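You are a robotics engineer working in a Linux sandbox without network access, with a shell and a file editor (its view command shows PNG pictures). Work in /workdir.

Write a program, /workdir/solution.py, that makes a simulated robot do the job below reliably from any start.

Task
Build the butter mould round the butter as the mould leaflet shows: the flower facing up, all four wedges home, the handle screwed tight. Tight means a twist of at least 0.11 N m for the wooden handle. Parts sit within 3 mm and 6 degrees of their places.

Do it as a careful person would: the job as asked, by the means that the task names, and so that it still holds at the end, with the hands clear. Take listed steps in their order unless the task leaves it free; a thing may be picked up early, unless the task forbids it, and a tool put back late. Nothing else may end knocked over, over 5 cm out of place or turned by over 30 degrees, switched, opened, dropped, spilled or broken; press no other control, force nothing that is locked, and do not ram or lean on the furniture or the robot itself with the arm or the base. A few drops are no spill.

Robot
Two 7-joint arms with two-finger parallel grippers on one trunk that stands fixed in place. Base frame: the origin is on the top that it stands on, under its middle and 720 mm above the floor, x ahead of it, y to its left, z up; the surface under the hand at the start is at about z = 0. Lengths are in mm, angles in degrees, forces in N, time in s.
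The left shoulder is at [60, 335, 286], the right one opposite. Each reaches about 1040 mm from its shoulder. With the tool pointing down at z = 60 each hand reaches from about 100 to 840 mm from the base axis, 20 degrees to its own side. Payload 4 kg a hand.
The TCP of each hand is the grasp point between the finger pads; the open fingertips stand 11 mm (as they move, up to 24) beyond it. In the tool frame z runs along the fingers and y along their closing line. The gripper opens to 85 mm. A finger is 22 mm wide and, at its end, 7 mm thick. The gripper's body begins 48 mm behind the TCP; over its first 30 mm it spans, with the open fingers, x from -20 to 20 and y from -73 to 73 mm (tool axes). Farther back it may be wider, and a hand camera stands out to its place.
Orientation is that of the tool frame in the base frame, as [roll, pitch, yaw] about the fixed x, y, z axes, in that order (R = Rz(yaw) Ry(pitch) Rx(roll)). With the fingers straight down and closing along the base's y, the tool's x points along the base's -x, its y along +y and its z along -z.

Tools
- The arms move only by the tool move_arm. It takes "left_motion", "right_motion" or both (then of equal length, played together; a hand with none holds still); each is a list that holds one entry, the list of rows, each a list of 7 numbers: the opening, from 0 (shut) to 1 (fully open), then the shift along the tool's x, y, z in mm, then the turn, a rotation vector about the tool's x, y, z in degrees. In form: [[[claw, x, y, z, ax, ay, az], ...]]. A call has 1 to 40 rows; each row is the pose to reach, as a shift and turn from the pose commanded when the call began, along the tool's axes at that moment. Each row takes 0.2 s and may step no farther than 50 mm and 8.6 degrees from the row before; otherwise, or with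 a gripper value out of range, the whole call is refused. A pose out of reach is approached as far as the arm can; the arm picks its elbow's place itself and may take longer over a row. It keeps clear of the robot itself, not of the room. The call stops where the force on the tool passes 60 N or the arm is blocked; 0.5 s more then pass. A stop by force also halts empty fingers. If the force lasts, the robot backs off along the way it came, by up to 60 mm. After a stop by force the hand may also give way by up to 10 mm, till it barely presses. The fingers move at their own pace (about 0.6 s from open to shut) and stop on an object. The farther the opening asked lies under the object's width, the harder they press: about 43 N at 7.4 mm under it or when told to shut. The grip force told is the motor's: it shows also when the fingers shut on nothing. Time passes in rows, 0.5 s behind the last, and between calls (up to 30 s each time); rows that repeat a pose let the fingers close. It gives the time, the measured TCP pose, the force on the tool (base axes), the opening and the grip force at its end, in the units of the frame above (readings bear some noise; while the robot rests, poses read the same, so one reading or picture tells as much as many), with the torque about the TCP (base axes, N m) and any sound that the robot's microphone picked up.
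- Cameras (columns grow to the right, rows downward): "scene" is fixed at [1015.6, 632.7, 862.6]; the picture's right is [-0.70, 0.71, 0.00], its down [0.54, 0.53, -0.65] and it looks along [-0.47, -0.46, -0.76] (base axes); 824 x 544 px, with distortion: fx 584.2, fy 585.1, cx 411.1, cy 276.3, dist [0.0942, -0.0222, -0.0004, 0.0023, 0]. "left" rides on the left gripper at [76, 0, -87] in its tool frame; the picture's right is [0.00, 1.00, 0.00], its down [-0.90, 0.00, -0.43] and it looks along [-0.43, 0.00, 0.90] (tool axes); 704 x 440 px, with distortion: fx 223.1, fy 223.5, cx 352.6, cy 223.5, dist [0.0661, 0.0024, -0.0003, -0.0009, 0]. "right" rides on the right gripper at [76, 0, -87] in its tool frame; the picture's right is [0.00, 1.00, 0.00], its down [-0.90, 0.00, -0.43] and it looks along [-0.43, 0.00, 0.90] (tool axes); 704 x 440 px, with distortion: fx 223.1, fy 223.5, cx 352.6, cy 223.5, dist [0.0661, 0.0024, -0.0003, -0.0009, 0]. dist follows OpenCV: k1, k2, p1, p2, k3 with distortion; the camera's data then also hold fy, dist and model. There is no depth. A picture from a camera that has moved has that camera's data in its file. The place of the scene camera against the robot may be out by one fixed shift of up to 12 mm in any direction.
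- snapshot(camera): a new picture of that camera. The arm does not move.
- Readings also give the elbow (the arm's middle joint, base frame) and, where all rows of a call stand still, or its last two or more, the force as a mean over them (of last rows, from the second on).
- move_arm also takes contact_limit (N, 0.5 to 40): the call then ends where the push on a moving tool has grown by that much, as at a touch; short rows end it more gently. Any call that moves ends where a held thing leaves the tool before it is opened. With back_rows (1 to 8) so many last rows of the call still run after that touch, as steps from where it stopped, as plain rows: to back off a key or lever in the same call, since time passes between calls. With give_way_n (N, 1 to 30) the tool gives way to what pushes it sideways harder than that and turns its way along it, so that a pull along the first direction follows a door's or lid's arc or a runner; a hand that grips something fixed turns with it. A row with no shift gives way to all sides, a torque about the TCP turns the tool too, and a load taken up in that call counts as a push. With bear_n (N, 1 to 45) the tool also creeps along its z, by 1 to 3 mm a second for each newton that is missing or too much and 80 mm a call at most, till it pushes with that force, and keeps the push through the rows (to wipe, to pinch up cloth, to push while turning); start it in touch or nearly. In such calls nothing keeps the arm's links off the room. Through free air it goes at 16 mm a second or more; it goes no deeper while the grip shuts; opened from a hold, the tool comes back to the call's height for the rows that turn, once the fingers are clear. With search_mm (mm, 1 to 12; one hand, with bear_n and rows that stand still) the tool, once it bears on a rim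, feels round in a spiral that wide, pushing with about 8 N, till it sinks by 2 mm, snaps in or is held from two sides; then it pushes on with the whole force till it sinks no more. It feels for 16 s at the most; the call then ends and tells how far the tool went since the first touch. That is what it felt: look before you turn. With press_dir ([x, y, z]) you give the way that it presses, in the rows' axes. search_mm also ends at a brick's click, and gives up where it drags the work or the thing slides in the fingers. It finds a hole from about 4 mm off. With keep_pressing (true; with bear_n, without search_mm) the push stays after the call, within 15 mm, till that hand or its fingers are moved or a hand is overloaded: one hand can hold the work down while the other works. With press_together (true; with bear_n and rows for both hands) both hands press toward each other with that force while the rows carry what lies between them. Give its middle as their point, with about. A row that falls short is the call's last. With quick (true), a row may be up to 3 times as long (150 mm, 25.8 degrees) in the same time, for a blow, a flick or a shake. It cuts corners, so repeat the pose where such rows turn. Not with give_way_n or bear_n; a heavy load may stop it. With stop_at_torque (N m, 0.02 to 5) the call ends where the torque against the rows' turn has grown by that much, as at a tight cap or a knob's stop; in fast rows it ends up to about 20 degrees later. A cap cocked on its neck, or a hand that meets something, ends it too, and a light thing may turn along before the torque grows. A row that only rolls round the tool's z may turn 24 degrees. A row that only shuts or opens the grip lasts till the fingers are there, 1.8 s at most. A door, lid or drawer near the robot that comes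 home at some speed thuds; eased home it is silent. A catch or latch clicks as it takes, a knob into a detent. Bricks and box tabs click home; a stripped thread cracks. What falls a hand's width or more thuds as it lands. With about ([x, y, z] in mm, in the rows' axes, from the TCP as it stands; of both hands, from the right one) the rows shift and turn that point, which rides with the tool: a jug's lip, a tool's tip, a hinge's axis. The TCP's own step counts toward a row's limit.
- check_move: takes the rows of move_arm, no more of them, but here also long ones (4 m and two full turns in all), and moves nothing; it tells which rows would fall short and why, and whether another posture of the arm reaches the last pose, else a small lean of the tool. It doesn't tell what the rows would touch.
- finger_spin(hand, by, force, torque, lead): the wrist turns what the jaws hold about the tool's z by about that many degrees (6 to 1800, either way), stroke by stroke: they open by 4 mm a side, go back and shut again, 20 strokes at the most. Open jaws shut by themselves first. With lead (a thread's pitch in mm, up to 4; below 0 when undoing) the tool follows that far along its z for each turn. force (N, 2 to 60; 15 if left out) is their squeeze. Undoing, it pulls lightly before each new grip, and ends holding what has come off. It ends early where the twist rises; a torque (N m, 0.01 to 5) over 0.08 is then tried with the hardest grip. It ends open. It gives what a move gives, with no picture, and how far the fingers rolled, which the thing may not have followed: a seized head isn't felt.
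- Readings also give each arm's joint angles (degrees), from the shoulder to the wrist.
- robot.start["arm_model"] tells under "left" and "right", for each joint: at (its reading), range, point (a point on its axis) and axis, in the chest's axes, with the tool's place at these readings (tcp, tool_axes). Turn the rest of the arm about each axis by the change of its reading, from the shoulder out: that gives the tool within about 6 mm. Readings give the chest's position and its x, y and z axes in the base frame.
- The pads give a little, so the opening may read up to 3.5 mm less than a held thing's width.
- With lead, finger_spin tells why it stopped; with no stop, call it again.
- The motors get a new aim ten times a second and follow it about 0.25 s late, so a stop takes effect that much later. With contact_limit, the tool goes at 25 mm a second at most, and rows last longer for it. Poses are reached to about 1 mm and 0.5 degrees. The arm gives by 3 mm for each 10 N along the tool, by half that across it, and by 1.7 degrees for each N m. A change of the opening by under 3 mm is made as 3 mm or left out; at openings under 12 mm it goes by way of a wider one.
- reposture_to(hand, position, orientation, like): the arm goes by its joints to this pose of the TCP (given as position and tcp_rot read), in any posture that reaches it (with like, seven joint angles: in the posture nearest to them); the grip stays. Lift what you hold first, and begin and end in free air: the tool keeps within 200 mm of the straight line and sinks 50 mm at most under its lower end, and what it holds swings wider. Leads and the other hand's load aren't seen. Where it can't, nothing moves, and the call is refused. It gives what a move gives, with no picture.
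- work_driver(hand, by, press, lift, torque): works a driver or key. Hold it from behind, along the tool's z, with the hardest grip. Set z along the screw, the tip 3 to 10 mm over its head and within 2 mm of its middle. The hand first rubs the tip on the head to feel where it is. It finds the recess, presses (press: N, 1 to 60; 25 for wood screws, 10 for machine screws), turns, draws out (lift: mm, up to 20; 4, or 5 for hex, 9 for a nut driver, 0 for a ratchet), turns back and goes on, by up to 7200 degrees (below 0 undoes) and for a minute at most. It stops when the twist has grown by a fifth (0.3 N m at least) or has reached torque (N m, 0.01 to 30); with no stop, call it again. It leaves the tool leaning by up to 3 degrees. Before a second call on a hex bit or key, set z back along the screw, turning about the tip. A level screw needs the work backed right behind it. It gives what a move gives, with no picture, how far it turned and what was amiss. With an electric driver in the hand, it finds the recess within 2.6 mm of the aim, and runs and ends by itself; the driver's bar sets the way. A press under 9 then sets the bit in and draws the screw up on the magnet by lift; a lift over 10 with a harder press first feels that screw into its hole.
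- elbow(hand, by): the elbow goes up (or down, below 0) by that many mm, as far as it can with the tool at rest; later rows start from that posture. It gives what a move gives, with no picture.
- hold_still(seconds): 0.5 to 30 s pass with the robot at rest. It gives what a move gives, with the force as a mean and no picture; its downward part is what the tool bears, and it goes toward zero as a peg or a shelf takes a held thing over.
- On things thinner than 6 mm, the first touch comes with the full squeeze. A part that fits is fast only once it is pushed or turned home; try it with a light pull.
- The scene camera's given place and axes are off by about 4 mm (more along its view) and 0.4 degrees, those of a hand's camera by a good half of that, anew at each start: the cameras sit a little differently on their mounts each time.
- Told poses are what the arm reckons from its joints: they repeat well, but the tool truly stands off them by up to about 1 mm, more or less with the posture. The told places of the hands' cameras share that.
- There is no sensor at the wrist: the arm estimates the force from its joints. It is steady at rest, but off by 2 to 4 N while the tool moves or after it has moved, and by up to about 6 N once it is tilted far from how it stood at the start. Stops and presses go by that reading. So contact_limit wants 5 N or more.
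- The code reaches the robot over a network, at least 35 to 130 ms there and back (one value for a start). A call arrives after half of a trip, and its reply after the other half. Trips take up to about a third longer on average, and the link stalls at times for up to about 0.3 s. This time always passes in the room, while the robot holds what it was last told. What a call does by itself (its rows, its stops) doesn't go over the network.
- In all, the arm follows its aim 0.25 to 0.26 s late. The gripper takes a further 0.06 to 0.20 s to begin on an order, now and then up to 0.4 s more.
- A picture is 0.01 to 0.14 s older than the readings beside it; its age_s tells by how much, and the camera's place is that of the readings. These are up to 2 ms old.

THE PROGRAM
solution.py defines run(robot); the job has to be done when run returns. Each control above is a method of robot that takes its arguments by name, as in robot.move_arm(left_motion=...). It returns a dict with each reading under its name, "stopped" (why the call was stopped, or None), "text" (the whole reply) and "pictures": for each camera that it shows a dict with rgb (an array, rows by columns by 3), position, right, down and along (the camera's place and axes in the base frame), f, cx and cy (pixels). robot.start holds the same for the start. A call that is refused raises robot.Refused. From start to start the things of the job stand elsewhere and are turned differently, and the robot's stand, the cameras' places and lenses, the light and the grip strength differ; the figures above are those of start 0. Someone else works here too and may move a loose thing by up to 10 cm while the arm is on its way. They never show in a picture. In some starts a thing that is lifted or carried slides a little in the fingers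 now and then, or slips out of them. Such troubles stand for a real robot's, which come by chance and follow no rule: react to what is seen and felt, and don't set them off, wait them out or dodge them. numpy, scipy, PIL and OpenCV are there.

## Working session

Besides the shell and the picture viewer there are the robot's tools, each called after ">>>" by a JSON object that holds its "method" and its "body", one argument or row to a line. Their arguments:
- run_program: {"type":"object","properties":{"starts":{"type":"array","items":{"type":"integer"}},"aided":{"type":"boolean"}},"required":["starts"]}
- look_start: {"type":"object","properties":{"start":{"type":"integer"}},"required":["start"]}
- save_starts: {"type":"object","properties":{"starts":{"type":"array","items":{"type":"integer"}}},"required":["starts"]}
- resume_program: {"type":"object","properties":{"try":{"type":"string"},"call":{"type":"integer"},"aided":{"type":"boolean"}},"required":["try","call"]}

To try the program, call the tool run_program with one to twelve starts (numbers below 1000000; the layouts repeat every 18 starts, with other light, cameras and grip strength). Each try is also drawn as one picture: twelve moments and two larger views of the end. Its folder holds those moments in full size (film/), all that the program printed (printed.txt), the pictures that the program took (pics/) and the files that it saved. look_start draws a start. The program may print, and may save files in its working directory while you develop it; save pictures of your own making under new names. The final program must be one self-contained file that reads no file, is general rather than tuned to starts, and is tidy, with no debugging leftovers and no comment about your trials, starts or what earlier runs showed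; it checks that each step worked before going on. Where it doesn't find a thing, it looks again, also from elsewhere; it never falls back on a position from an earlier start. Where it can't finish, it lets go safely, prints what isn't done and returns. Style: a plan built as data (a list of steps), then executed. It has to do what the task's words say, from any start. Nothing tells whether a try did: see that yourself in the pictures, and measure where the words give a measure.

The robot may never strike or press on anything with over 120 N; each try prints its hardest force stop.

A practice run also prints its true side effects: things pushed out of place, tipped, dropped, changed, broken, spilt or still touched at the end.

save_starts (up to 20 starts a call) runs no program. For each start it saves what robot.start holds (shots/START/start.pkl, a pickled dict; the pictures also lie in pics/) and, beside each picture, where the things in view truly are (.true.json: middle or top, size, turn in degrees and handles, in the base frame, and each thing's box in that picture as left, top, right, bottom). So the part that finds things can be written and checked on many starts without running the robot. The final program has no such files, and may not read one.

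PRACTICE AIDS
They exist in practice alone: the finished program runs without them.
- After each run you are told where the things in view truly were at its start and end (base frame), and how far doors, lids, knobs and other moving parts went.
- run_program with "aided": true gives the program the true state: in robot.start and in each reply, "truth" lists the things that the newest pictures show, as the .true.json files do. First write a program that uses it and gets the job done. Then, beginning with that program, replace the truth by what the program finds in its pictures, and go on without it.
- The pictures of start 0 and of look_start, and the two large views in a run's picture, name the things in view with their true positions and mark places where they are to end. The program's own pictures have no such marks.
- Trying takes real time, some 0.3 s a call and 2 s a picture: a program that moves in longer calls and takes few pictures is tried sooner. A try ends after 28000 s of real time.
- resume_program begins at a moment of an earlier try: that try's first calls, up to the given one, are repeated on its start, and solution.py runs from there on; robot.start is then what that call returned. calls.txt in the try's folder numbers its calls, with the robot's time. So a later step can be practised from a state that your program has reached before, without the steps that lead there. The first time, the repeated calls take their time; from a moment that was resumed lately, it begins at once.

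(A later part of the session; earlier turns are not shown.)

```bash
cd /workdir && cat parts/b_vision.py
```

```text
# ---------------------------------------------------------------- pictures

def edge_field(image, blur):
    """Each pixel's edge direction as cos and sin of its double angle, faint edges counting less."""
    smooth = cv2.GaussianBlur(np.log(image + 25), (0, 0), 0.7)
    gx, gy = (cv2.Sobel(smooth, -1, i, 1 - i, scale=1 / 8) for i in (1, 0))
    xx, yy, xy = (cv2.GaussianBlur((a * b).sum(2), (0, 0), blur) for a, b in ((gx, gx), (gy, gy), (gx, gy)))
    return np.dstack([xx - yy, 2 * xy]) / (xx + yy + 0.04 ** 2)[..., None]


def hues(rgb):
    """Redness, yellowness and brightness, the first two made fairly proof against shade."""
    red, green, blue = np.moveaxis(np.log(rgb + 1), -1, 0)
    return np.stack([red - green + 0.15 * green, green - blue + 0.15 * green, green], -1)


def told_camera(picture):
    pose = frame(*picture["position"])
    axes = np.array([picture[name] for name in ("right", "down", "along")]).T
    pose[:3, :3] = Rotation.from_matrix(axes).as_matrix()
    return pose


class View:
    """A picture of the hand camera, with the places of camera and tool."""

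    def __init__(self, picture, tool, camera, gripper):
        self.picture, self.tool, self.camera, self.gripper = picture, tool, camera, gripper
        self.image = cv2.GaussianBlur(picture["rgb"].astype(np.float32), (0, 0), 0.6)
        self.field = edge_field(self.image, 1.3)
        self.free = self.free_of_gripper()

    def free_of_gripper(self):
        rows, columns = self.image.shape[:2]
        p = self.picture
        grid = np.dstack(np.meshgrid(np.arange(1.5, columns, 4), np.arange(1.5, rows, 4)))
        lens = np.array([[p["f"], 0, p["cx"]], [0, p["fy"], p["cy"]], [0, 0, 1]])
        flat = cv2.undistortPoints(grid.reshape(-1, 1, 2), lens, np.array(p["dist"], float)).reshape(-1, 2)
        eye = inv(self.tool) @ self.camera
        ways = np.c_[flat, np.ones(len(flat))] @ eye[:3, :3].T * 200
        free = np.isinf(self.gripper.entry(eye[:3, 3] + ways * 0.1, ways, 2.5)).reshape(grid.shape[:2])
        return cv2.resize(free.astype(np.float32), (columns, rows))

    def pixels(self, points):
        """Where points show; those far outside the picture get a place outside it."""
        p = self.picture
        local = (points - self.camera[:3, 3]) @ self.camera[:3, :3]
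        x, y = np.moveaxis(local[..., :2] / np.maximum(local[..., 2:], 1e-3), -1, 0).clip(-2.5, 2.5)
        k1, k2, p1, p2, k3 = p["dist"]
        r = np.minimum(x * x + y * y, 4)
        scale = 1 + r * (k1 + r * (k2 + r * k3))
        return np.stack([p["f"] * (x * scale + 2 * p1 * x * y + p2 * (r + 2 * x * x)) + p["cx"],
                         p["fy"] * (y * scale + 2 * p2 * x * y + p1 * (r + 2 * y * y)) + p["cy"]], -1)

    def read(self, layer, pixels, mode=cv2.INTER_LINEAR):
        grid = pixels.reshape(len(pixels), -1, 2).astype(np.float32)
        return cv2.remap(layer, grid, None, mode).reshape(pixels.shape[:-1] + layer.shape[2:])

    def visible(self, shape, pose, others):
        """The stretches of a shape's edges that this picture can show."""
        eye = self.camera[:3, 3]
        chosen = shape.outline(carry(inv(pose), eye))
        points = carry(pose, shape.points[chosen])
        pixels = self.pixels(points)
        inside = ((pixels > 8) & (pixels < np.array(self.image.shape[1::-1]) - 8)).all(1)
        chosen, points = chosen[inside], points[inside]
        for other, place, margin in [(self.gripper, self.tool, 0.6), *((*o, -0.3) for o in others)]:
            local = carry(inv(place), points)
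            clear = np.isinf(other.entry(local, (carry(inv(place), eye) - local) * 0.85, margin))
            chosen, points = chosen[clear], points[clear]
        return chosen

    def strips(self, shape, pose, chosen):
        """The middles, lengthwise vectors and normals of these stretches in the picture."""
        middle, half = shape.points[chosen], shape.spans[chosen] * 0.4
        start, end = (self.pixels(carry(pose, middle + s * half)) for s in (-1, 1))
        return (start + end) / 2, end - start, unit((end - start)[:, ::-1] * [-1, 1])

    def match(self, shape, pose, others, reach):
        """For each visible stretch: its point, its normal, and the offset and strength of the edge near it."""
        chosen = self.visible(shape, pose, others)
        middle, along, normal = self.strips(shape, pose, chosen)
        apart = middle[:, None] - middle
        across, beside = abs((apart * normal).sum(2)), abs((apart * unit(along)).sum(2))
        twins = (abs(normal @ normal.T) > 0.95) & (across > 0.4) & (across < 2) & (beside < norm(along, axis=1) * 0.7)
        keep = (norm(along, axis=1) > 1) & ~twins.any(0)
        if not keep.any():
            return np.zeros((0, 3)), np.zeros((0, 2)), np.zeros(0), np.zeros(0)
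        chosen, middle, along, normal = chosen[keep], middle[keep], along[keep], normal[keep]
        offsets = np.arange(-reach - 1, reach + 1.01, 0.25)
        grid = (middle[:, None, None] + along[:, None, None] * np.linspace(-0.5, 0.5, 5)[:, None, None]
                + normal[:, None, None] * offsets[:, None])
        profile = self.read(self.image, grid, cv2.INTER_CUBIC).mean(1)
        slope, offsets = norm(profile[:, 4:] - profile[:, :-4], axis=2), offsets[2:-2]
        peaks = (slope[:, 1:-1] >= slope[:, 2:]) & (slope[:, 1:-1] > slope[:, :-2])
        merit = peaks * np.sqrt(slope[:, 1:-1]) * np.exp(-0.5 * (offsets[1:-1] / reach) ** 2)
        rows, best = np.arange(len(chosen)), merit.argmax(1) + 1
        before, peak, after = (slope[rows, best + k] for k in (-1, 0, 1))
        offset = offsets[best] + (0.125 * (before - after) / np.minimum(before - 2 * peak + after, -1e-6)).clip(-0.25, 0.25)
        contrast = peak / (profile[rows, best + 2].mean(1) + 25)
        strength = np.clip((contrast - 0.02) / 0.08, 0, 1) * peaks.any(1)
        return shape.points[chosen], normal, offset, strength

    def leverage(self, points, normals, pose):
        """How far the points move along their normals in the picture as a pose shifts and turns."""
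        rate = np.stack([((self.pixels(points + 0.05 * axis) - self.pixels(points - 0.05 * axis)) * normals).sum(1)
                         for axis in pose[:3, :3].T], 1) / 0.1
        return np.c_[rate, np.radians(np.cross(carry(inv(pose), points), rate))]


# ---------------------------------------------------------------- fitting a shape to pictures

@dataclass
class Fit:
    """A pose, and the share of the shape's edges that were met: in all views, and in the last one."""
    pose: np.ndarray
    quality: float
    latest: float
    count: int


def robust_step(leverage, offset, strength, reach, gone, spread):
    """The change that best explains the offsets, given what has changed already and what may."""
    change = np.zeros(len(spread))
    for _ in range(4):
        weight = strength / (1 + ((offset - leverage @ change) / max(0.4, reach / 4)) ** 2) / 0.6 ** 2
        change = np.linalg.solve(leverage.T @ (leverage * weight[:, None]) + np.diag(spread ** -2.0),
                                 leverage.T @ (weight * offset) - gone / spread ** 2)
    return change


def upright_pivot(shape, pose):
    """Upright axes through the shape's middle."""
    lying = abs(pose[2, 0]) < 0.7
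    return frame(*carry(pose, shape.middle), yaw=bearing(pose[:, 0] if lying else pose[:, 2]))


def sweep(shape, pose, pivot, limits, views, others):
    """The merit and pivot that lay the shape's edges best on the pictures', within limits of shift and turn."""
    steps = [1.5] * 3 + [min(3.0, np.degrees(2 / shape.radius))] * 3
    axes = [np.linspace(-limit, limit, 2 * min(int(np.ceil(limit / step)), 10) + 1) for limit, step in zip(limits, steps)]
    changes = np.array(list(itertools.product(*axes)))
    pivots = pivot @ from_change(changes)
    poses, merit, count = pivots @ inv(pivot) @ pose, np.zeros(len(changes)), 10
    for view in views:
        chosen = view.visible(shape, pose, others)
        chosen = chosen[::len(chosen) // 90 + 1]
        if len(chosen):
            x, y = view.strips(shape, pose, chosen)[2].T
            points = shape.points[chosen] @ poses[:, :3, :3].transpose(0, 2, 1) + poses[:, None, :3, 3]
            found = view.read(view.field, view.pixels(points))
            merit += found[..., 0] @ (x * x - y * y) + found[..., 1] @ (2 * x * y)
            count += len(chosen)
    merit = merit / count - 0.02 * ((changes / np.maximum(limits, 1e-6)) ** 2).sum(1)
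    return merit.max(), pivots[merit.argmax()]


def fit(shape, pose, spread, views, others=(), pivot=None, scan=None):
    """Refines a pose.

    spread is how far it may be off, along and about the pivot's axes (upright, through the
    shape's middle, if none is given); scan holds the limits of a coarse search made first.
    """
    start = upright_pivot(shape, pose) if pivot is None else pivot
    place, spread = inv(start) @ pose, np.array(spread, float)
    pivot = start if scan is None else sweep(shape, pose, start, scan, views, others)[1]
    for reach in (3.5, 2.5, 1.8, 1.5, 1.5):
        found = []
        for view in views:
            points, normals, offset, strength = view.match(shape, pivot @ place, others, reach)
            found.append((view.leverage(carry(pivot @ place, points), normals, pivot), offset, strength))
        leverage, offset, strength = map(np.concatenate, zip(*found))
        change = robust_step(leverage, offset, strength, reach, change_between(start, pivot), spread)
        pivot = pivot @ from_change(change)
    hits = strength * np.exp(-0.5 * ((offset - leverage @ change) / 0.7) ** 2)
    latest = hits[len(hits) - len(found[-1][1]):]
    return Fit(pivot @ place, hits.sum() / (len(hits) + 5), latest.sum() / (len(latest) + 5), len(hits))


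def unless_beaten(likely, other, lead):
    """The fit that was likelier beforehand, unless the other is better by this much."""
    return other if other.quality > likely.quality + lead else likely


def calibrate(pose, views):
    """Fits the base and the camera's seat on the hand together; returns the fit and the seat's error."""
    shape, start = SHAPES["base"], pose
    spread, error = np.array([9, 9, 0.001, 0.02, 0.02, 3, 2.5, 2.5, 4, 0.3, 0.3, 0.3]), np.eye(4)
    for reach in (7, 5, 3, 2, 1.5, 1.5, 1.5):
        found = []
        for view in views:
            view.camera = told_camera(view.picture) @ error
            points, normals, offset, strength = view.match(shape, pose, (), reach)
            points = carry(pose, points)
            found.append((np.c_[view.leverage(points, normals, pose), -view.leverage(points, normals, view.camera)],
                          offset, strength))
        leverage, offset, strength = map(np.concatenate, zip(*found))
        gone = np.r_[change_between(start, pose), change_between(np.eye(4), error)]
        change = robust_step(leverage, offset, strength, reach, gone, spread)
        pose, error = pose @ from_change(change[:6]), error @ from_change(change[6:])
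    return fit(shape, pose, spread[:6], views), error


# ---------------------------------------------------------------- searching the table

def resting(shape, roll=0.0, pitch=0.0, yaw=0.0, lean=np.eye(4)):
    """The shape turned this way, with its middle over the origin and its lowest point at z = 0."""
    pose = lean @ frame(roll=roll, pitch=pitch, yaw=yaw) @ frame(*-shape.middle)
    return raised(pose, -carry(pose, shape.corners)[:, 2].min())


def top_points(shape, pose):
    """Points of a shape's upper surface, and points just outside it as seen from above."""
    corners = carry(pose, shape.corners)
    low, high = corners.min(0), corners.max(0)
    step = max(2.0, np.sqrt(np.prod((high - low)[:2]) / 60))
    grid = np.dstack(np.meshgrid(*(np.arange(a - 3 * step, b + 3 * step, step) for a, b in zip(low[:2], high[:2]))))
    starts = np.c_[grid.reshape(-1, 2), np.full(grid.size // 2, high[2] + 1)]
    depth = high[2] - low[2] + 2
    local, ways = carry(inv(pose), starts), np.tile(-pose[2, :3] * depth, (len(starts), 1))
    share = shape.entry(local, ways)
    inner = np.isfinite(shape.entry(local, ways, -1.5))
    outer = np.isinf(shape.entry(local, ways, 3)) & np.isfinite(shape.entry(local, ways, 3 + step))
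    top = starts[inner] - UP * depth * share[inner, None]
    return top, np.c_[starts[outer, :2], np.full(outer.sum(), top[:, 2].mean())]


def likeness(colours, colour):
    return np.exp(-0.5 * (((colours - colour[0]) / colour[1]) ** 2).sum(-1)).astype(np.float32)


class Map:
    """Pictures laid onto level planes over a stretch of the table, to search them for one shape."""

    def __init__(self, shape, views, area, table_colour):
        self.shape, self.views, self.table_colour = shape, views, table_colour
        self.cell = 1.5 if shape.radius < 45 else 2.0 if shape.radius < 120 else 3.0
        self.border = int((1.4 * shape.radius + 12) / self.cell)
        self.xs, self.ys = (np.arange(low, high, self.cell) for low, high in area)
        wide = [np.arange(-self.border, len(a) + self.border) * self.cell + a[0] for a in (self.xs, self.ys)]
        self.grid, self.levels = np.dstack(np.meshgrid(*wide)), {}

    def level(self, z):
        """Edge directions (two layers) and likeness to the shape's colour on the plane at height z."""
        z = 5 * round(z / 5)
        if z not in self.levels:
            points = np.dstack([self.grid, np.full(self.grid.shape[:2], z)])
            total, weights = 0, 0.15
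            for view in self.views:
                pixels, ways = view.pixels(points), view.camera[:3, 3] - points
                weight = cv2.erode(view.read(view.free, pixels), np.ones((5, 5)))
                weight *= (unit(ways)[..., 2].clip(0) ** 5).astype(np.float32)
                flat = view.read(view.image, pixels)
                colour = likeness(hues(flat) - self.table_colour, self.shape.colour)
                total = total + np.dstack([edge_field(flat, 0.9), colour]) * weight[..., None]
                weights = weights + weight
            layers = total / weights[..., None]
            layers[..., :2] -= cv2.GaussianBlur(layers[..., :2], (0, 0), 5)
            self.levels[z] = cv2.split(layers)
        return self.levels[z]

    def candidates(self, pose, yaws, count):
        """The likeliest (merit, pose) of the shape resting as in pose, at any place and these yaws."""
        shape = self.shape
        chosen = shape.outline(carry(inv(pose), UP * 5000))
        spans = unit(shape.spans[chosen] @ pose[:3, :3].T)
        level = np.flatnonzero(abs(spans[:, 2]) < 0.65)
        level = level[np.linspace(0, len(level) - 1, min(len(level), 70)).astype(int)]
        edges, headings = carry(pose, shape.points[chosen[level]]), bearing(spans[level].T)
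        inner, outer = top_points(shape, pose)
        best, best_yaw = np.full((len(self.ys), len(self.xs)), -9, np.float32), np.zeros((len(self.ys), len(self.xs)))
        for yaw in yaws:
            merit, double = np.zeros_like(best), np.radians(2 * (headings + yaw))
            for points, layer, weights in ((edges, 0, -np.cos(double)), (edges, 1, -np.sin(double)),
                                           (inner, 2, np.full(len(inner), 0.35)), (outer, 2, np.full(len(outer), -0.25))):
                cells = np.round(carry(frame(yaw=yaw), points)[:, :2] / self.cell).astype(int) + self.border
                for (i, j), z, weight in zip(cells, points[:, 2], weights / len(points)):
                    part = self.level(z)[layer][j:j + len(self.ys), i:i + len(self.xs)]
                    cv2.scaleAdd(part, weight, merit, merit)
            best_yaw[merit > best] = yaw
            best = np.maximum(best, merit)
        rows, columns = np.nonzero(best == cv2.dilate(best, np.ones((7, 7))))
        return [(best[j, i], frame(self.xs[i], self.ys[j], yaw=best_yaw[j, i]) @ pose)
                for j, i in sorted(zip(rows, columns), key=lambda cell: -best[cell])[:count]]


def colour_match(shape, pose, views, table_colour):
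    """How much the top of a shape at this pose has the colour that it should have."""
    points, total, count = top_points(shape, pose)[0], 0, 1e-3
    for view in views:
        pixels = view.pixels(points)
        weight = view.read(view.free, pixels) * unit(view.camera[:3, 3] - points)[:, 2].clip(0) ** 4
        total += weight @ likeness(hues(view.read(view.image, pixels)) - table_colour, shape.colour)
        count += weight.sum()
    return total / count
```

```bash
cd /workdir && cat parts/d_bench.py
```

```text
# ---------------------------------------------------------------- what stands where

WORK_AREA = ((200, 760), (-260, 760))
HANDY_AREA = ((340, 720), (-180, 700))
HANDY_SPOT = (490, 530)

# How far a thing may be off a pose found for it, along and about upright axes.
FLAT = (4, 4, 0.001, 0.001, 0.001, 4)
STANDING = (4, 4, 0.5, 0.1, 0.1, 4)
LEANING = (4, 4, 3, 6, 6, 6)
SHOVE, NUDGE, TIPPING = (13, 13, 0, 0, 0, 12), (3, 3, 0, 0, 0, 3), (0, 0, 7, 7, 7, 0)

# Postures as roll, pitch and yaw; the yaw lays the axis of the next quarter turn toward upright along x.
UPRIGHT, ON_END, ON_FACE, ON_EDGE = (0, 0, 0), (0, -90, 90), (90, 0, 0), (90, 0, 90)
LYING = (0, 86, 90)


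@dataclass
class Habit:
    """What is known of a kind of thing before looking."""
    number: int = 1
    levels: tuple = (0,)                        # heights at which it is laid out
    fallen: dict = field(default_factory=dict)  # other postures, with their quarter turns from upright
    posture: tuple = UPRIGHT                    # as it is laid out
    sure: float = 0.48                          # the share of its edges that must be met to find it
    gone: float = 0.5                           # and the share under which it is not where it was
    spread: tuple = STANDING
    scan: tuple = (6, 6, 0, 0, 0, 8)             # how far a first guess may be off
    turns: tuple = (0,)
    yaws: float = 90

    @property
    def postures(self):
        return {UPRIGHT: 0, **self.fallen}


HABITS = {
    "base": Habit(gone=0.34, spread=FLAT),
    "end": Habit(2, (10,), {ON_FACE: 1, (180, 0, 0): 2}),
    "side": Habit(2, (10,), {ON_END: 1, ON_EDGE: 2}),
    "butter": Habit(1, (10,), {ON_END: 1, ON_EDGE: 2}),
    "plate": Habit(1, (0, 10), {ON_END: 1, ON_EDGE: 2, (180, 0, 90): 2}, sure=0.55, gone=0.58, spread=LEANING),
    "lid": Habit(1, (10,), {ON_END: 1, ON_FACE: 1, (130, 0, 0): 2, (180, 31, 90): 2}),
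    "wedge": Habit(4, (12,), {ON_END: 1, ON_FACE: 1, (180, 0, 0): 2}, sure=0.3, gone=0.24, scan=(5, 5, 0, 0, 0, 30)),
    "handle": Habit(1, (0, 10), {LYING: 1, (0, 157, 90): 2, (180, 0, 0): 2}, LYING,
                    sure=0.45, gone=0.4, spread=LEANING, turns=(0, 180)),
    "board": Habit(sure=0.35, gone=0.25, spread=FLAT),
    "rack": Habit(sure=0.35, gone=0.25, spread=FLAT, turns=(0, 180)),
    "leaflet": Habit(sure=0.3, gone=0.2, spread=FLAT, scan=(3, 40, 0, 0, 0, 1), yaws=30),
}
ALIKE_TURNED_OVER = ("plate", "end")
LOADS = {"board": ("end", "side"), "rack": ("butter",)}
NESTING = [{"wedge", "rack"}, {"wedge", "end"}, {"end", "base"}, {"side", "end"}, {"handle", "lid"}]
LOCKED_BY = {"end": "side", "plate": "butter", "butter": "side", "side": "wedge", "lid": "handle"}


@dataclass(eq=False)
class Thing:
    kind: str
    pose: np.ndarray
    seated: object = None       # the step that has fitted it
    misses: int = 0             # how often the fingers have failed to take it since it was last moved

    @property
    def shape(self):
        return SHAPES[self.kind]

    @property
    def habit(self):
        return HABITS[self.kind]

    @property
    def middle(self):
        return carry(self.pose, self.shape.middle)

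    @property
    def posture(self):
        def folded(up):
            return np.r_[abs(up[:2]), up[2]]
        return min(self.habit.postures, key=lambda turn: norm(folded(frame(0, 0, 0, *turn)[2, :3]) - folded(self.pose[2, :3])))

    def coincides_with(self, other):
        corners = carry(inv(other.pose) @ self.pose, self.shape.corners)
        return self.kind == other.kind and abs(other.shape.distance(corners)).max() < 4

    def move_to(self, pose):
        """Takes this pose; that of the round handle is rolled about its axis so that its y lies level."""
        if self.kind == "handle" and pose[2, 2] > -0.99:
            axis = pose[:3, 2]
            level = unit(np.cross(UP, axis) if axis[2] < 0.9 else np.cross(axis, [1, 0, 0]))
            pose = pose.copy()
            pose[:3, :2] = np.c_[np.cross(level, axis), level]
        self.pose = pose


def leans(*angles):
    """All tilts, in steps of 13 degrees about two level axes, of which the larger is one of these angles."""
    return [frame(roll=roll, pitch=pitch) for roll, pitch in itertools.product(range(-39, 40, 13), repeat=2)
            if max(abs(roll), abs(pitch)) in angles]


def around(point, reach):
    return [(c - reach, c + reach) for c in point[:2]]


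def is_within(point, area):
    return all(low < c < high for c, (low, high) in zip(point, area))


def nearest_views(views, point):
    return sorted(views, key=lambda view: norm(view.camera[:3, 3] - point))[:4]


def likeliest(entries, count):
    """The items of the best of these pairs of merit and item."""
    return [item for _, item in sorted(entries, key=lambda entry: -entry[0])[:count]]


def gap(shape, pose, other, place):
    """About how far two shapes are apart; below 0 they overlap."""
    there = inv(place) @ pose
    rough = other.distance(carry(there, shape.middle[None]))[0] - shape.radius
    if rough > 40:
        return rough
    return min(other.distance(carry(there, shape.probes)).min(),
               shape.distance(carry(inv(there), other.probes)).min())


def levelled(shape, pose):
    """The tilt of a pose, and the pose turned about the shape's middle until one of its axes stands upright."""
    axis = pose[:3, abs(pose[2, :3]).argmax()]
    axis = axis * np.sign(axis[2])
    tilt, middle = angle_between(axis, UP), carry(pose, shape.middle)
    return tilt, from_change(np.r_[middle, tilt * unit(np.cross(axis, UP))]) @ frame(*-middle) @ pose


class Bench:
    """The things on the table, as far as they have been seen."""

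    def __init__(self):
        self.things, self.table_colour = [], None
        self.lost = [Thing(kind, frame(*HANDY_SPOT)) for kind, habit in HABITS.items() for _ in range(habit.number)]

    def of_kind(self, *kinds):
        return [thing for thing in self.things if thing.kind in kinds]

    def solids(self, *left_out):
        return [(thing.shape, thing.pose) for thing in self.things if thing not in left_out]

    def clearance(self, shape, pose, *left_out):
        return min([gap(shape, pose, *solid) for solid in self.solids(*left_out)], default=np.inf)

    def ground(self, places, *left_out):
        """The height of the highest surface at each of these places."""
        starts, heights = np.c_[places[:, :2], np.full(len(places), 300.0)], np.zeros(len(places))
        for shape, pose in self.solids(*left_out):
            share = shape.entry(carry(inv(pose), starts), np.tile(-300 * pose[2, :3], (len(starts), 1)))
            heights = np.maximum(heights, 300 * (1 - share))
        return heights

    def crowding(self, thing, pose):
        """How much stands round a thing at this pose, or how unevenly it rests; what is near and high counts the most."""
        middle, ways = carry(pose, thing.shape.middle), ring(1, 0, 16)
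        reaches = ((carry(pose, thing.shape.corners) - middle) @ ways.T).max(0) + np.c_[[0, 8, 20, 35, 55, 75]]
        heights = self.ground((middle + reaches[..., None] * ways).reshape(-1, 3), thing).reshape(reaches.shape)
        heights -= self.ground(middle[None], thing)
        return abs(heights[0]).mean() + (heights - 0.6 * (reaches - reaches[0])).clip(0).mean(1).sum()

    def place(self, thing, pose):
        """Notes where a thing is; the fitted parts go with the base."""
        if thing.kind == "base":
            for part in self.things:
                if part.seated:
                    part.pose = pose @ inv(thing.pose) @ part.pose
        thing.move_to(pose)
        if thing in self.lost:
            self.lost.remove(thing)
            self.things.append(thing)

    def lose(self, thing):
        if thing in self.things:
            self.things.remove(thing)
            self.lost.append(thing)
            thing.seated = None

    def is_locked(self, thing):
        """Whether a fitted part is hidden or held in its place by a later one."""
        return thing.seated and any(other.seated for other in self.of_kind(LOCKED_BY.get(thing.kind)))

    def refit(self, thing, views, scan=None):
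        """The best fit of a thing to these views, from where it is thought to be; a wrong colour lowers its quality."""
        shape, others, spread = thing.shape, self.solids(thing), thing.habit.spread
        if levelled(shape, thing.pose)[0] < 0.5 and spread != LEANING or spread == FLAT:
            found = fit(shape, thing.pose, spread, views, others, scan=scan)
        else:
            found = fit(shape, thing.pose, LEANING, views, others, scan=scan)
            tilt, level = levelled(shape, found.pose)
            if tilt < 3.5 and thing.posture != LYING:
                flat = fit(shape, level, STANDING, views, others)
                found = flat if flat.quality > found.quality - 0.04 else found
        found.quality *= min(1, 0.5 + 2 * colour_match(shape, found.pose, views, self.table_colour))
        return found

    def guesses(self, chart, kind, rests, hints=(), scans=()):
        """The likeliest fits of a thing that rests in one of these ways, or lies near one of the hints."""
        shape, habit = SHAPES[kind], HABITS[kind]
        yaws = np.arange(-habit.yaws, habit.yaws, min(12, np.degrees(2 * chart.cell / shape.radius)))
        sectors = list(itertools.product(rests, np.array_split(yaws, 4 if kind == "wedge" else 1)))
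        peaks = [peak for sector in sectors for peak in chart.candidates(*sector, max(5, 80 // len(sectors)))]

        def swept(pose, limits):
            pivot = upright_pivot(shape, pose)
            merit, moved = sweep(shape, pose, pivot, limits, nearest_views(chart.views, pivot[:3, 3]), ())
            return merit, moved @ inv(pivot) @ pose

        for count, limits in zip((1500, 200, 120, 60), scans or [habit.scan]):
            peaks = [swept(pose, limits) for pose in likeliest(peaks, count)]
            hints = [swept(pose, limits)[1] for pose in hints]
        things = [Thing(kind, pose) for pose in [*hints, *likeliest(peaks, 8 + 5 * habit.number + len(rests) // 16)]]
        return [(kind, self.refit(thing, nearest_views(chart.views, thing.middle))) for thing in things]

    def has_room_for(self, thing):
        for other in self.things:
            nested = ({thing.kind, other.kind} in NESTING and min(thing.pose[2, 2], other.pose[2, 2]) > 0.8
                      and (other.seated or not (thing.habit.fallen and other.habit.fallen)))
            doubled = other.kind == thing.kind and norm(other.middle - thing.middle) < 9
            if not nested and (doubled or gap(thing.shape, thing.pose, other.shape, other.pose) < -3):
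                return False
        return carry(thing.pose, thing.shape.corners)[:, 2].min() > -4

    def is_afloat(self, shape, pose):
        return min(self.clearance(shape, pose), carry(pose, shape.corners)[:, 2].min()) > 4

    def admit(self, guesses):
        """Takes good guesses for lost things, those that explain the most edges first."""
        for kind, found in sorted(guesses, key=lambda guess: -guess[1].count * (guess[1].quality - HABITS[guess[0]].sure)):
            thing = next((thing for thing in self.lost if thing.kind == kind), None)
            if thing and found.quality > thing.habit.sure and self.has_room_for(Thing(kind, found.pose)):
                self.place(thing, found.pose)
                trace("found", thing, found)

    def lost_kinds(self):
        return list(dict.fromkeys(thing.kind for thing in self.lost))

    def take_stock(self, views):
        """Searches for all that is missing as it is laid out: everywhere, and then round what stands on each board."""
        def search(kinds, area):
            guesses = []
            for kind in (kind for kind in self.lost_kinds() if kind in kinds):
                shape, habit = SHAPES[kind], HABITS[kind]
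                rests = [frame(z=level, yaw=turn) @ resting(shape, *habit.posture) for level in habit.levels for turn in habit.turns]
                guesses += self.guesses(Map(shape, views, area, self.table_colour), kind, rests)
            self.admit(guesses)

        parts = HABITS.keys() - LOADS.keys()
        search(parts, WORK_AREA)
        for board, load in LOADS.items():
            for kinds, reach in ((parts, 130), ([board], 38)):
                if places := [thing.middle for thing in self.of_kind(*load)]:
                    search(kinds, around((np.min(places, 0) + np.max(places, 0)) / 2, reach))

    def suspects(self, views, area, hints, depth):
        """Things as they may lie in an area: level on what is known, then leaning or piled up, then leaning steeply."""
        grid = np.array(list(itertools.product(*(np.arange(low, high, 5.0) for low, high in area))))
        heights, cells = np.unique((self.ground(grid, *self.of_kind("leaflet")) / 5).round() * 5, return_counts=True)
        levels = {0, 10, *heights[(cells > 40) & (heights < 100)]}
        stages = [[*itertools.product(levels, leans(0))],
                  [*itertools.product(levels, leans(13, 26)), *itertools.product(range(18, 100, 8), leans(0))],
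                  [*itertools.product(levels, leans(39))]]
        charts, named = {kind: Map(SHAPES[kind], views, area, self.table_colour) for kind in hints}, []
        for stage, kind in itertools.product(stages[:depth], hints):
            shape, habit = SHAPES[kind], HABITS[kind]
            if not habit.fallen:
                rests = [frame(yaw=turn) @ resting(shape) for turn in habit.turns]
                self.admit(self.guesses(charts[kind], kind, rests) if stage is stages[0] else [])
                continue
            rests = [frame(z=level, yaw=turn) @ resting(shape, *posture, lean) for level, lean in stage
                     for posture in habit.postures for turn in ((0, 180) if posture[1] or posture[0] % 180 else (0,))]
            guesses = self.guesses(charts[kind], kind, rests, hints[kind], (NUDGE, habit.scan, TIPPING, NUDGE))
            ranked = sorted(((found.quality - 0.12 * self.is_afloat(shape, found.pose), Thing(kind, found.pose))
                             for _, found in guesses), key=lambda entry: -entry[0])
            fresh = (thing for merit, thing in ranked if merit > (0.5 if stage is stages[0] else 0.38)
                     and self.has_room_for(thing) and not any(thing.coincides_with(other) for other in named))
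            for thing in itertools.islice(fresh, 2):
                named.append(thing)
                yield thing

    def review(self, views, area):
        """Checks the things in an area against new views."""
        for thing in sorted(self.things, key=lambda thing: thing.kind != "base"):
            if is_within(thing.middle, area) and not self.is_locked(thing):
                close = nearest_views(views, thing.middle)
                found = unless_beaten(self.refit(thing, close), self.refit(thing, close, SHOVE), 0.15)
                trace("review", thing, found)
                has_moved = not thing.seated or norm(carry(found.pose, thing.shape.middle) - thing.middle) > 3
                if found.quality < thing.habit.gone and found.count > 25:
                    self.lose(thing)
                elif found.quality > thing.habit.sure and has_moved:
                    thing.seated = None
                    self.place(thing, found.pose)

    def in_the_way(self, thing, solids):
        """The highest loose part that lies on a thing or reaches into these solids; the butter may be taken out again."""
        parts = [other for other in self.things if other is not thing and other.habit.fallen
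                 and (not other.seated or other.kind == "butter" and thing.kind == "end")]
        lying = [other for other in parts if other.middle[2] > thing.middle[2] + 4
                 and gap(thing.shape, thing.pose, other.shape, other.pose) < 1.5
                 or any(gap(*solid, other.shape, other.pose) < 0 for solid in solids)]
        return max(lying, key=lambda other: other.middle[2], default=None)

    def free_holes(self, wedge, rest):
        """A wedge stands only in a hole of the rail."""
        for rack, hole, yaw in itertools.product(self.of_kind("rack"), RAIL_HOLES[::-1], range(0, 360, 30)):
            place = carry(rack.pose, np.array([*hole, 12]))
            pose = frame(*place, yaw=yaw) @ rest
            if self.clearance(wedge.shape, pose, wedge, rack) > 15:
                yield pose

    def free_places(self, thing, rest):
        """Poses in which a thing could rest this way on a level surface with room round it, the handiest first."""
        if thing.kind == "wedge" and rest[2, 2] > 0.9:
            yield from self.free_holes(thing, rest)
            return
        places = itertools.product(range(380, 661, 35), range(-100, 701, 35))
        places = sorted(places, key=lambda place: 0.5 * norm(place - thing.middle[:2]) + norm(np.subtract(place, HANDY_SPOT)))
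        for room, place, yaw in itertools.product((33, 12), places, (0, 180, 90, 270)):
            pose = frame(*place, yaw=yaw + bearing(place - SHOULDER[:2])) @ rest
            footing = np.vstack([carry(pose, thing.shape.corners), pose[:3, 3]])
            under = self.ground(footing + 6 * unit(footing - footing.mean(0)), thing)
            if under.max() < min(13, under.min() + 2) and self.clearance(thing.shape, raised(pose, under[0] + room + 2), thing) > room:
                yield raised(pose, under[0])
```

```bash
cd /workdir && cat parts/a_geometry.py parts/c_arm.py
```

```text
"""Builds the butter mould round the butter, with the left arm and its hand camera.

Things are found by matching their edges to models of their shapes. Poses are 4 x 4
matrices in the robot's base frame; lengths are in mm, angles in degrees.
"""
import copy
import functools
import itertools
from dataclasses import dataclass, field

import cv2
import numpy as np
from numpy.linalg import inv, norm
from scipy.spatial import ConvexHull
from scipy.spatial.transform import Rotation


# ---------------------------------------------------------------- poses

def frame(x=0.0, y=0.0, z=0.0, roll=0.0, pitch=0.0, yaw=0.0):
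    pose = np.eye(4)
    pose[:3, :3] = Rotation.from_euler("xyz", [roll, pitch, yaw], degrees=True).as_matrix()
    pose[:3, 3] = x, y, z
    return pose


def from_change(change):
    """The pose (or poses) for a shift and a rotation vector, given as six numbers."""
    change = np.asarray(change, float)
    pose = np.zeros(change.shape[:-1] + (4, 4))
    pose[..., :3, :3] = Rotation.from_rotvec(change[..., 3:], degrees=True).as_matrix()
    pose[..., :3, 3] = change[..., :3]
    pose[..., 3, 3] = 1
    return pose


def change_between(first, second):
    """The shift and rotation vector that lead from first to second, in first's axes."""
    step = inv(first) @ second
    return np.r_[step[:3, 3], Rotation.from_matrix(step[:3, :3]).as_rotvec(degrees=True)]


def carry(pose, points):
    return points @ pose[:3, :3].T + pose[:3, 3]


def raised(pose, height):
    return frame(z=height) @ pose


def unit(vectors):
    return vectors / np.maximum(norm(vectors, axis=-1, keepdims=True), 1e-9)


def wrapped(angle):
    return (angle + 180) % 360 - 180


def bearing(vector):
    return np.degrees(np.arctan2(vector[1], vector[0]))


def angle_between(first, second):
    return np.degrees(np.arccos(np.clip(unit(first) @ unit(second), -1, 1)))


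UP = np.array([0.0, 0.0, 1.0])
HALF_TURN = frame(yaw=180)


# ---------------------------------------------------------------- shapes

def box(xs, ys, zs):
    return np.array(list(itertools.product(xs, ys, zs)), float)


def both(half):
    return (-half, half)


def ring(radius, z, count=24, x=0.0, y=0.0):
    angles = np.arange(count) * 2 * np.pi / count
    return np.c_[x + radius * np.cos(angles), y + radius * np.sin(angles), np.full(count, z)]


def lathe(*profile):
    return np.vstack([ring(radius, z) for radius, z in profile])


def rounded_box(half_x, half_y, height, radius):
    ball = np.vstack([ring(radius * np.cos(a), radius * np.sin(a), 16)
                      for a in np.radians(np.arange(-90, 91, 22.5))]).round(6)
    corners = np.where(ball > 0, [half_x - radius, half_y - radius, height - radius],
                       [radius - half_x, radius - half_y, radius])
    return np.vstack([(corners + ball) * [i, j, 1] for i in (-1, 1) for j in (-1, 1)])


def rectangle(xs, ys, z):
    return np.array([[xs[0], ys[0], z], [xs[1], ys[0], z], [xs[1], ys[1], z], [xs[0], ys[1], z]], float)


class Shape:
    """Convex pieces with outlines drawn on them, cut into short stretches of edge; its probes lie on them and inside."""

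    def __init__(self, pieces, marks=(), colour=None, spacing=4.0):
        self.colour = colour
        self.pieces, edges = [], []
        for points in pieces:
            hull = ConvexHull(points)
            self.pieces.append(np.unique(hull.equations.round(5), axis=0))
            for i, j in zip(*np.nonzero(hull.neighbors > np.arange(len(hull.neighbors))[:, None])):
                normals = hull.equations[[i, hull.neighbors[i, j]], :3]
                bend = angle_between(*normals)
                if bend > 0.5:
                    edges.append((*points[np.delete(hull.simplices[i], j)], *normals, bend > 50))
        for outline in marks:
            edges += [(a, b, UP, UP, True) for a, b in zip(outline, np.roll(outline, -1, 0))]
        stretches = []
        for a, b, first, second, sharp in edges:
            count = max(1, round(norm(b - a) / spacing))
            stretches += [(a + (b - a) * (k + 0.5) / count, (b - a) / count, first, second, sharp)
                          for k in range(count) if norm(b - a) > 1.2]
        self.points, self.spans, self.normal_a, self.normal_b, self.sharp = map(np.array, zip(*stretches))
        corners = np.vstack(pieces)
        self.corners = corners[ConvexHull(corners).vertices]
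        self.middle = (corners.min(0) + corners.max(0)) / 2
        self.radius = norm(corners - self.middle, axis=1).max()
        self.probes = np.vstack([self.points, *((piece[::len(piece) // 9 + 1] + piece.mean(0)) / 2 for piece in pieces)])

    def entry(self, starts, ways, margin=0.0):
        """The share of each way at which it enters the shape (grown by margin); inf if never."""
        nearest = np.full(len(starts), np.inf)
        for planes in self.pieces:
            height = starts @ planes[:, :3].T + planes[:, 3] - margin
            rate = ways @ planes[:, :3].T
            crossing = -height / np.where(abs(rate) < 1e-9, 1e-9, rate)
            enters = np.where(rate <= -1e-9, crossing, 0).max(1).clip(0)
            leaves = np.where(rate > -1e-9, crossing, 1).min(1).clip(max=1)
            nearest = np.where(enters < leaves, np.minimum(nearest, enters), nearest)
        return nearest

    def distance(self, points):
        """About how far each point lies outside the shape."""
        return np.min([(points @ p[:, :3].T + p[:, 3]).max(1) for p in self.pieces], axis=0)

    def outline(self, eye):
        """Indices of the stretches that show as edges from a point in the shape's own frame."""
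        ways = eye - self.points
        turning = (ways * self.normal_a).sum(1) * (ways * self.normal_b).sum(1) < 0
        chosen = np.flatnonzero(self.sharp | turning)
        return chosen[np.isinf(self.entry(self.points[chosen], ways[chosen], -0.2))]

    def joined_by(self, parts):
        """This shape with others, each given with its pose, fixed to it."""
        whole, parts = copy.copy(self), [(self, np.eye(4)), *parts]
        whole.pieces = [planes @ inv(pose) for shape, pose in parts for planes in shape.pieces]
        whole.points = np.vstack([carry(pose, shape.points) for shape, pose in parts])
        whole.sharp = np.concatenate([shape.sharp for shape, _ in parts])
        whole.spans, whole.normal_a, whole.normal_b = np.concatenate(
            [np.array([shape.spans, shape.normal_a, shape.normal_b]) @ pose[:3, :3].T for shape, pose in parts], 1)
        return whole


# Colours: redness, yellowness and brightness against the table's, each with its spread.
PALE = ((-0.03, 0.03, 0.25), (0.12, 0.14, 0.45))
RUDDY = ((0.14, 0.13, -0.05), (0.05, 0.16, 0.45))
DARK = ((0.05, -0.20, -0.72), (0.12, 0.20, 0.28))
YELLOW = ((-0.14, 0.16, 0.42), (0.08, 0.14, 0.35))
ANY = ((0.0, 0.0, 0.0), (9.0, 9.0, 9.0))
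WHITE = ((-0.16, -0.28, 0.35), (0.08, 0.09, 0.40))


def flower_marks(z):
    petals = [ring(3.9, z, 8, x, y) for x, y, _ in ring(11.4, 0, 8)]
    leaves = [[(19.7, 0), (31, 3.6), (43, 0), (31, -3.6)],
              [(19.7, 0), (30.3, 13.7), (44, 15.6)], [(19.7, 0), (30.3, -13.7), (44, -15.6)]]
    return [ring(4.5, z, 8), *petals,
            *(np.array([(s * x, y, z) for x, y in leaf]) for leaf in leaves for s in (-1, 1))]


def tenon(s):
    return np.vstack([box((s * 27, s * 63), both(8), (26.5, 50.5)), box((s * 67,), both(5.5), (29, 48))])


def window(x, y):
    return rectangle((x - 9.2, x + 9.2), (19.3, 45.7), y)[:, [0, 2, 1]]


RAIL_HOLES = [(105, y) for y in (-69, -23, 23, 69)]

# Each shape stands on z = 0 as it does in the mould, and is gripped across its y.
SHAPES = {
    "base": Shape([box(both(90), both(100), (0, 30))],
                  [rectangle(both(28.8), (y - 8.8, y + 8.8), 30) for y in both(60)], RUDDY),
    "end": Shape([box(both(28), both(8), (0, 71)), tenon(-1), tenon(1)],
                 [rectangle((x - 5.8, x + 5.8), both(4), 50.5) for x in both(50)], PALE),
    "side": Shape([box(both(88), both(8), (0, 65))],
                  [window(x, y) for x in both(60) for y in both(8)], RUDDY),
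    "plate": Shape([box(both(50.8), both(26.8), (0, 16))], flower_marks(16), PALE),
    "butter": Shape([rounded_box(49.7, 26, 38, 3)], [], YELLOW),
    "lid": Shape([box(both(50.8), both(26.9), (0, 14.6)), lathe((13, 13), (13, 28.3)),
                  lathe((5, 27), (5, 39.8), (3.1, 42.8))], [ring(3.1, 42.8, 8)], PALE),
    "wedge": Shape([box(both(4.7), both(7.7), (30, 69.7)),
                    np.vstack([box(both(4.8), both(3.4), (6, 31)), box(both(1.5), both(3.2), (0,))])],
                   [], DARK, 3.0),
    "handle": Shape([lathe((13, 0), (13, 16.5)),
                     lathe((13, 15.6), (16.9, 24), (17.9, 33), (17.5, 42), (15, 48.5), (6.5, 52))],
                    [ring(5.2, 0, 10), ring(15, 48.5)], RUDDY),
    "rack": Shape([box(both(125), both(125), (0, 10)), box((93, 117), both(90), (9, 42))],
                  [ring(6, 42, 8, x, y) for x, y in RAIL_HOLES], ANY, 8.0),
    "board": Shape([box(both(110), both(125), (0, 10))], [], ANY, 8.0),
    "leaflet": Shape([np.vstack([box((92, 97), both(210), (0,)), box((-49,), both(210), (265,))])], [], WHITE, 12.0),
}


def fingertip(opening):
    """How far the fingertips stand beyond the TCP at this opening."""
    return np.sqrt(57.15 ** 2 - (opening / 2 - 4.9) ** 2) - 32.6


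@functools.cache
def gripper_shape(opening):
    """The gripper with its camera and wrist, in the tool frame."""
    half, tip = opening / 2, fingertip(opening)
    finger = [box(both(11), (half, half + 7), (tip - 37.5, tip)),
              np.vstack([box(both(7.5), (half + 3, half + 11), (tip - 4,)),
                         box(both(7.5), (half + 3, half + 16), (tip - 18, tip - 40))]),
              np.vstack([box(both(13), (half, half + 18), (tip - 36,)), box(both(10), (half + 35,), (tip - 44, tip - 56)),
                         box(both(20), (half,), (tip - 52,)), box(both(20), (6,), (-75,)),
                         box(both(14), (68,), (-62, -78))])]
    body = [lathe((22, -48), (41, -70), (41, -100)), lathe((57, -97), (57, -330)),
            box((40, 104), both(26), (-125, -96)), box((0, 90), both(48), (-200, -140))]
    return Shape([piece * [1, s, 1] for piece in finger for s in (-1, 1)] + body, spacing=7.0)


# ---------------------------------------------------------------- the arm

SHOULDER = np.array([60.0, 335.0, 286.0])
UPPER_ARM, FOREARM, HAND = 420.8, 314.4, 309.5
FULL_OPENING = 85.0
REST, REST_JOINTS = [480, 430, 350], [-14, 15, 0, 82, 0, 82, 13]
PARKING = np.array([450.0, -420.0, 300.0])      # of the right hand


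class Setback(Exception):
    """Something did not go as planned; thing is the one whose place is now in doubt."""

    def __init__(self, message, thing=None):
        super().__init__(message)
        self.thing = thing


def downward(x, y, z, heading=0.0, lean=0.0):
    """The tool with its fingers down and its camera toward heading; lean tips the fingers that way."""
    return frame(x, y, z, roll=180, pitch=-lean, yaw=heading)


def heading_of(tool):
    return wrapped(bearing(tool[:3, 1]) + 90)


def plumb(tool):
    return downward(*tool[:3, 3], heading_of(tool))


def wrist_angle(tool):
    """Where the last joint stands while the hand hangs plumb at this place and heading."""
    return wrapped(bearing(tool[:3, 3] - SHOULDER) - heading_of(tool))


def raised_elbow(tool):
    """The elbow and the wrist, from the shoulder, with the elbow as high as it can be."""
    wrist = tool[:3, 3] - HAND * tool[:3, 2] - SHOULDER
    way = unit(wrist)
    along = min((UPPER_ARM ** 2 - FOREARM ** 2 + wrist @ wrist) / (2 * norm(wrist)), UPPER_ARM)
    return along * way + np.sqrt(UPPER_ARM ** 2 - along ** 2) * unit(UP - way * way[2]), wrist


def strain(tool):
    """How awkward a pose of the tool is; inf if a joint is at its end, or the camera or the elbow hangs low."""
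    lean, turn = angle_between(tool[:3, 2], -UP), abs(wrist_angle(tool))
    if lean > 57 or tool[2, 0] < -0.66 or turn > 155:
        return np.inf
    elbow, wrist = raised_elbow(tool)
    hinge, bend = np.cross(wrist - elbow, tool[:3, 2]), angle_between(wrist - elbow, tool[:3, 2])
    if (min(norm(wrist), norm(wrist - 70 * tool[:3, 2])) < 256 or norm(wrist) > 725 or bend > 108 or elbow[2] < 0.43 * elbow[0]
            or angle_between(hinge, np.cross(UP, wrist)) > 75 or angle_between(hinge, -tool[:3, 1]) > 158):
        return np.inf
    return (lean / 30) ** 2 + turn / 100 + (15 / bend) ** 2


def between(start, end, stride):
    """Poses from start to end, eased at both ends; the wrist turns the way that stays within its range."""
    first, last = (bearing(pose[:3, 3] - SHOULDER) - wrist_angle(pose) for pose in (start, end))
    leaning = frame(yaw=-first) @ start
    turn = np.r_[0, 0, 0, change_between(leaning, frame(yaw=-last) @ end)[3:]]
    shift = end[:3, 3] - start[:3, 3]
    count = int(max(norm(shift) / stride, (abs(last - first) + norm(turn)) / 7.5)) + 1
    paces = np.r_[0.5, np.ones(count - 1), 0.5] if count > 1 else np.ones(1)
    poses = []
    for share in np.cumsum(paces) / paces.sum():
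        poses.append(frame(yaw=first + share * (last - first)) @ leaning @ from_change(share * turn))
        poses[-1][:3, 3] = start[:3, 3] + share * shift
    return poses


class Hand:
    """The left arm with its gripper and camera."""

    def __init__(self, robot):
        self.robot, self.opening, self.camera_error = robot, FULL_OPENING, np.eye(4)
        self.note(robot.start)

    def note(self, reply):
        self.pose = self.aim = frame(*reply["left_position"], *reply["left_tcp_rot"])
        self.width, self.squeeze = reply["left_gripper_width"], reply["left_grasp_force"]
        self.elbow, self.joints, self.stopped = reply["left_elbow"], reply["left_joint angles"], reply.get("stopped")
        return reply

    def call(self, control, **arguments):
        try:
            return self.note(control(**arguments))
        except self.robot.Refused as refusal:
            raise Setback(f"a call was refused: {refusal}") from refusal

    def send(self, changes, **options):
        """Sends rows, and keeps track of the commanded pose from which the next ones will count."""
        aim = self.aim @ from_change(changes[-1])
        rows = [[self.opening / FULL_OPENING, *map(float, change)] for change in changes]
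        self.call(self.robot.move_arm, left_motion=[rows], **options)
        error = change_between(aim, self.pose)
        if not self.stopped and norm(error) < 4:
            self.aim = aim @ from_change(error * 0.3 * np.any(changes))

    def make_ready(self):
        """Parks the right arm beside the work and straightens the left one."""
        reply = self.call(self.robot.elbow, hand="right", by=150)
        shift = carry(inv(frame(*reply["right_position"], *reply["right_tcp_rot"])), PARKING)
        rows = [[1.0, *map(float, share * shift), 0, 0, 0] for share in np.linspace(0, 1, 14)[1:]]
        self.call(self.robot.move_arm, right_motion=[rows])
        self.straighten()

    def straighten(self):
        """Goes up high and brings the joints into the middle of their ranges."""
        self.move((raised(self.aim, REST[2] - self.aim[2, 3]), 30))
        self.call(self.robot.reposture_to, hand="left", position=REST, orientation=[180, 0, 0], like=REST_JOINTS)

    def is_contorted(self):
        return max(map(abs, self.joints[0:5:2])) > 105

    def move(self, *legs, **options):
        """Follows legs of (pose, mm a row) and comes to rest; returns whether it got there."""
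        poses = []
        for goal, stride in legs:
            poses += between(poses[-1] if poses else self.aim, goal, stride)
        while poses:
            changes, lean = [], 0
            while poses and len(changes) < 39 and (not changes or norm(changes[-1][3:]) < 160 and lean < 20):
                lean = angle_between(self.aim[:3, 2], poses[0][:3, 2])
                changes.append(change_between(self.aim, poses.pop(0)))
            goal = self.aim @ from_change(changes[-1])
            self.send(changes + changes[-1:], **options)
            if self.stopped or norm(change_between(goal, self.pose)) > 10:
                return False
            if lean > 10:
                self.raise_elbow()
        return True

    def raise_elbow(self):
        """Keeps the upper arm well above the table; turns of the hand make the elbow sag."""
        sag = float(SHOULDER[2] + raised_elbow(self.pose)[0][2] - self.elbow[2])
        if sag > 15:
            self.call(self.robot.elbow, hand="left", by=sag - 2)

    def set_opening(self, opening):
        self.opening = float(np.clip(opening, 0, FULL_OPENING))
        self.send(np.zeros((1, 6)))

    def spin(self, by, **options):
        self.call(self.robot.finger_spin, hand="left", by=by, **options)
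        self.opening = self.width

    def felt_squeeze(self):
        """The grip force as a mean of three readings."""
        readings = []
        for _ in range(3):
            self.send(np.zeros((1, 6)))
            readings.append(self.squeeze)
        return np.mean(readings)

    def holds_something(self):
        return self.width > 3 and self.squeeze > 0.7

    def look(self):
        picture = self.robot.snapshot(camera="left")["pictures"]["left"]
        return View(picture, self.pose, told_camera(picture) @ self.camera_error, gripper_shape(self.width))
```

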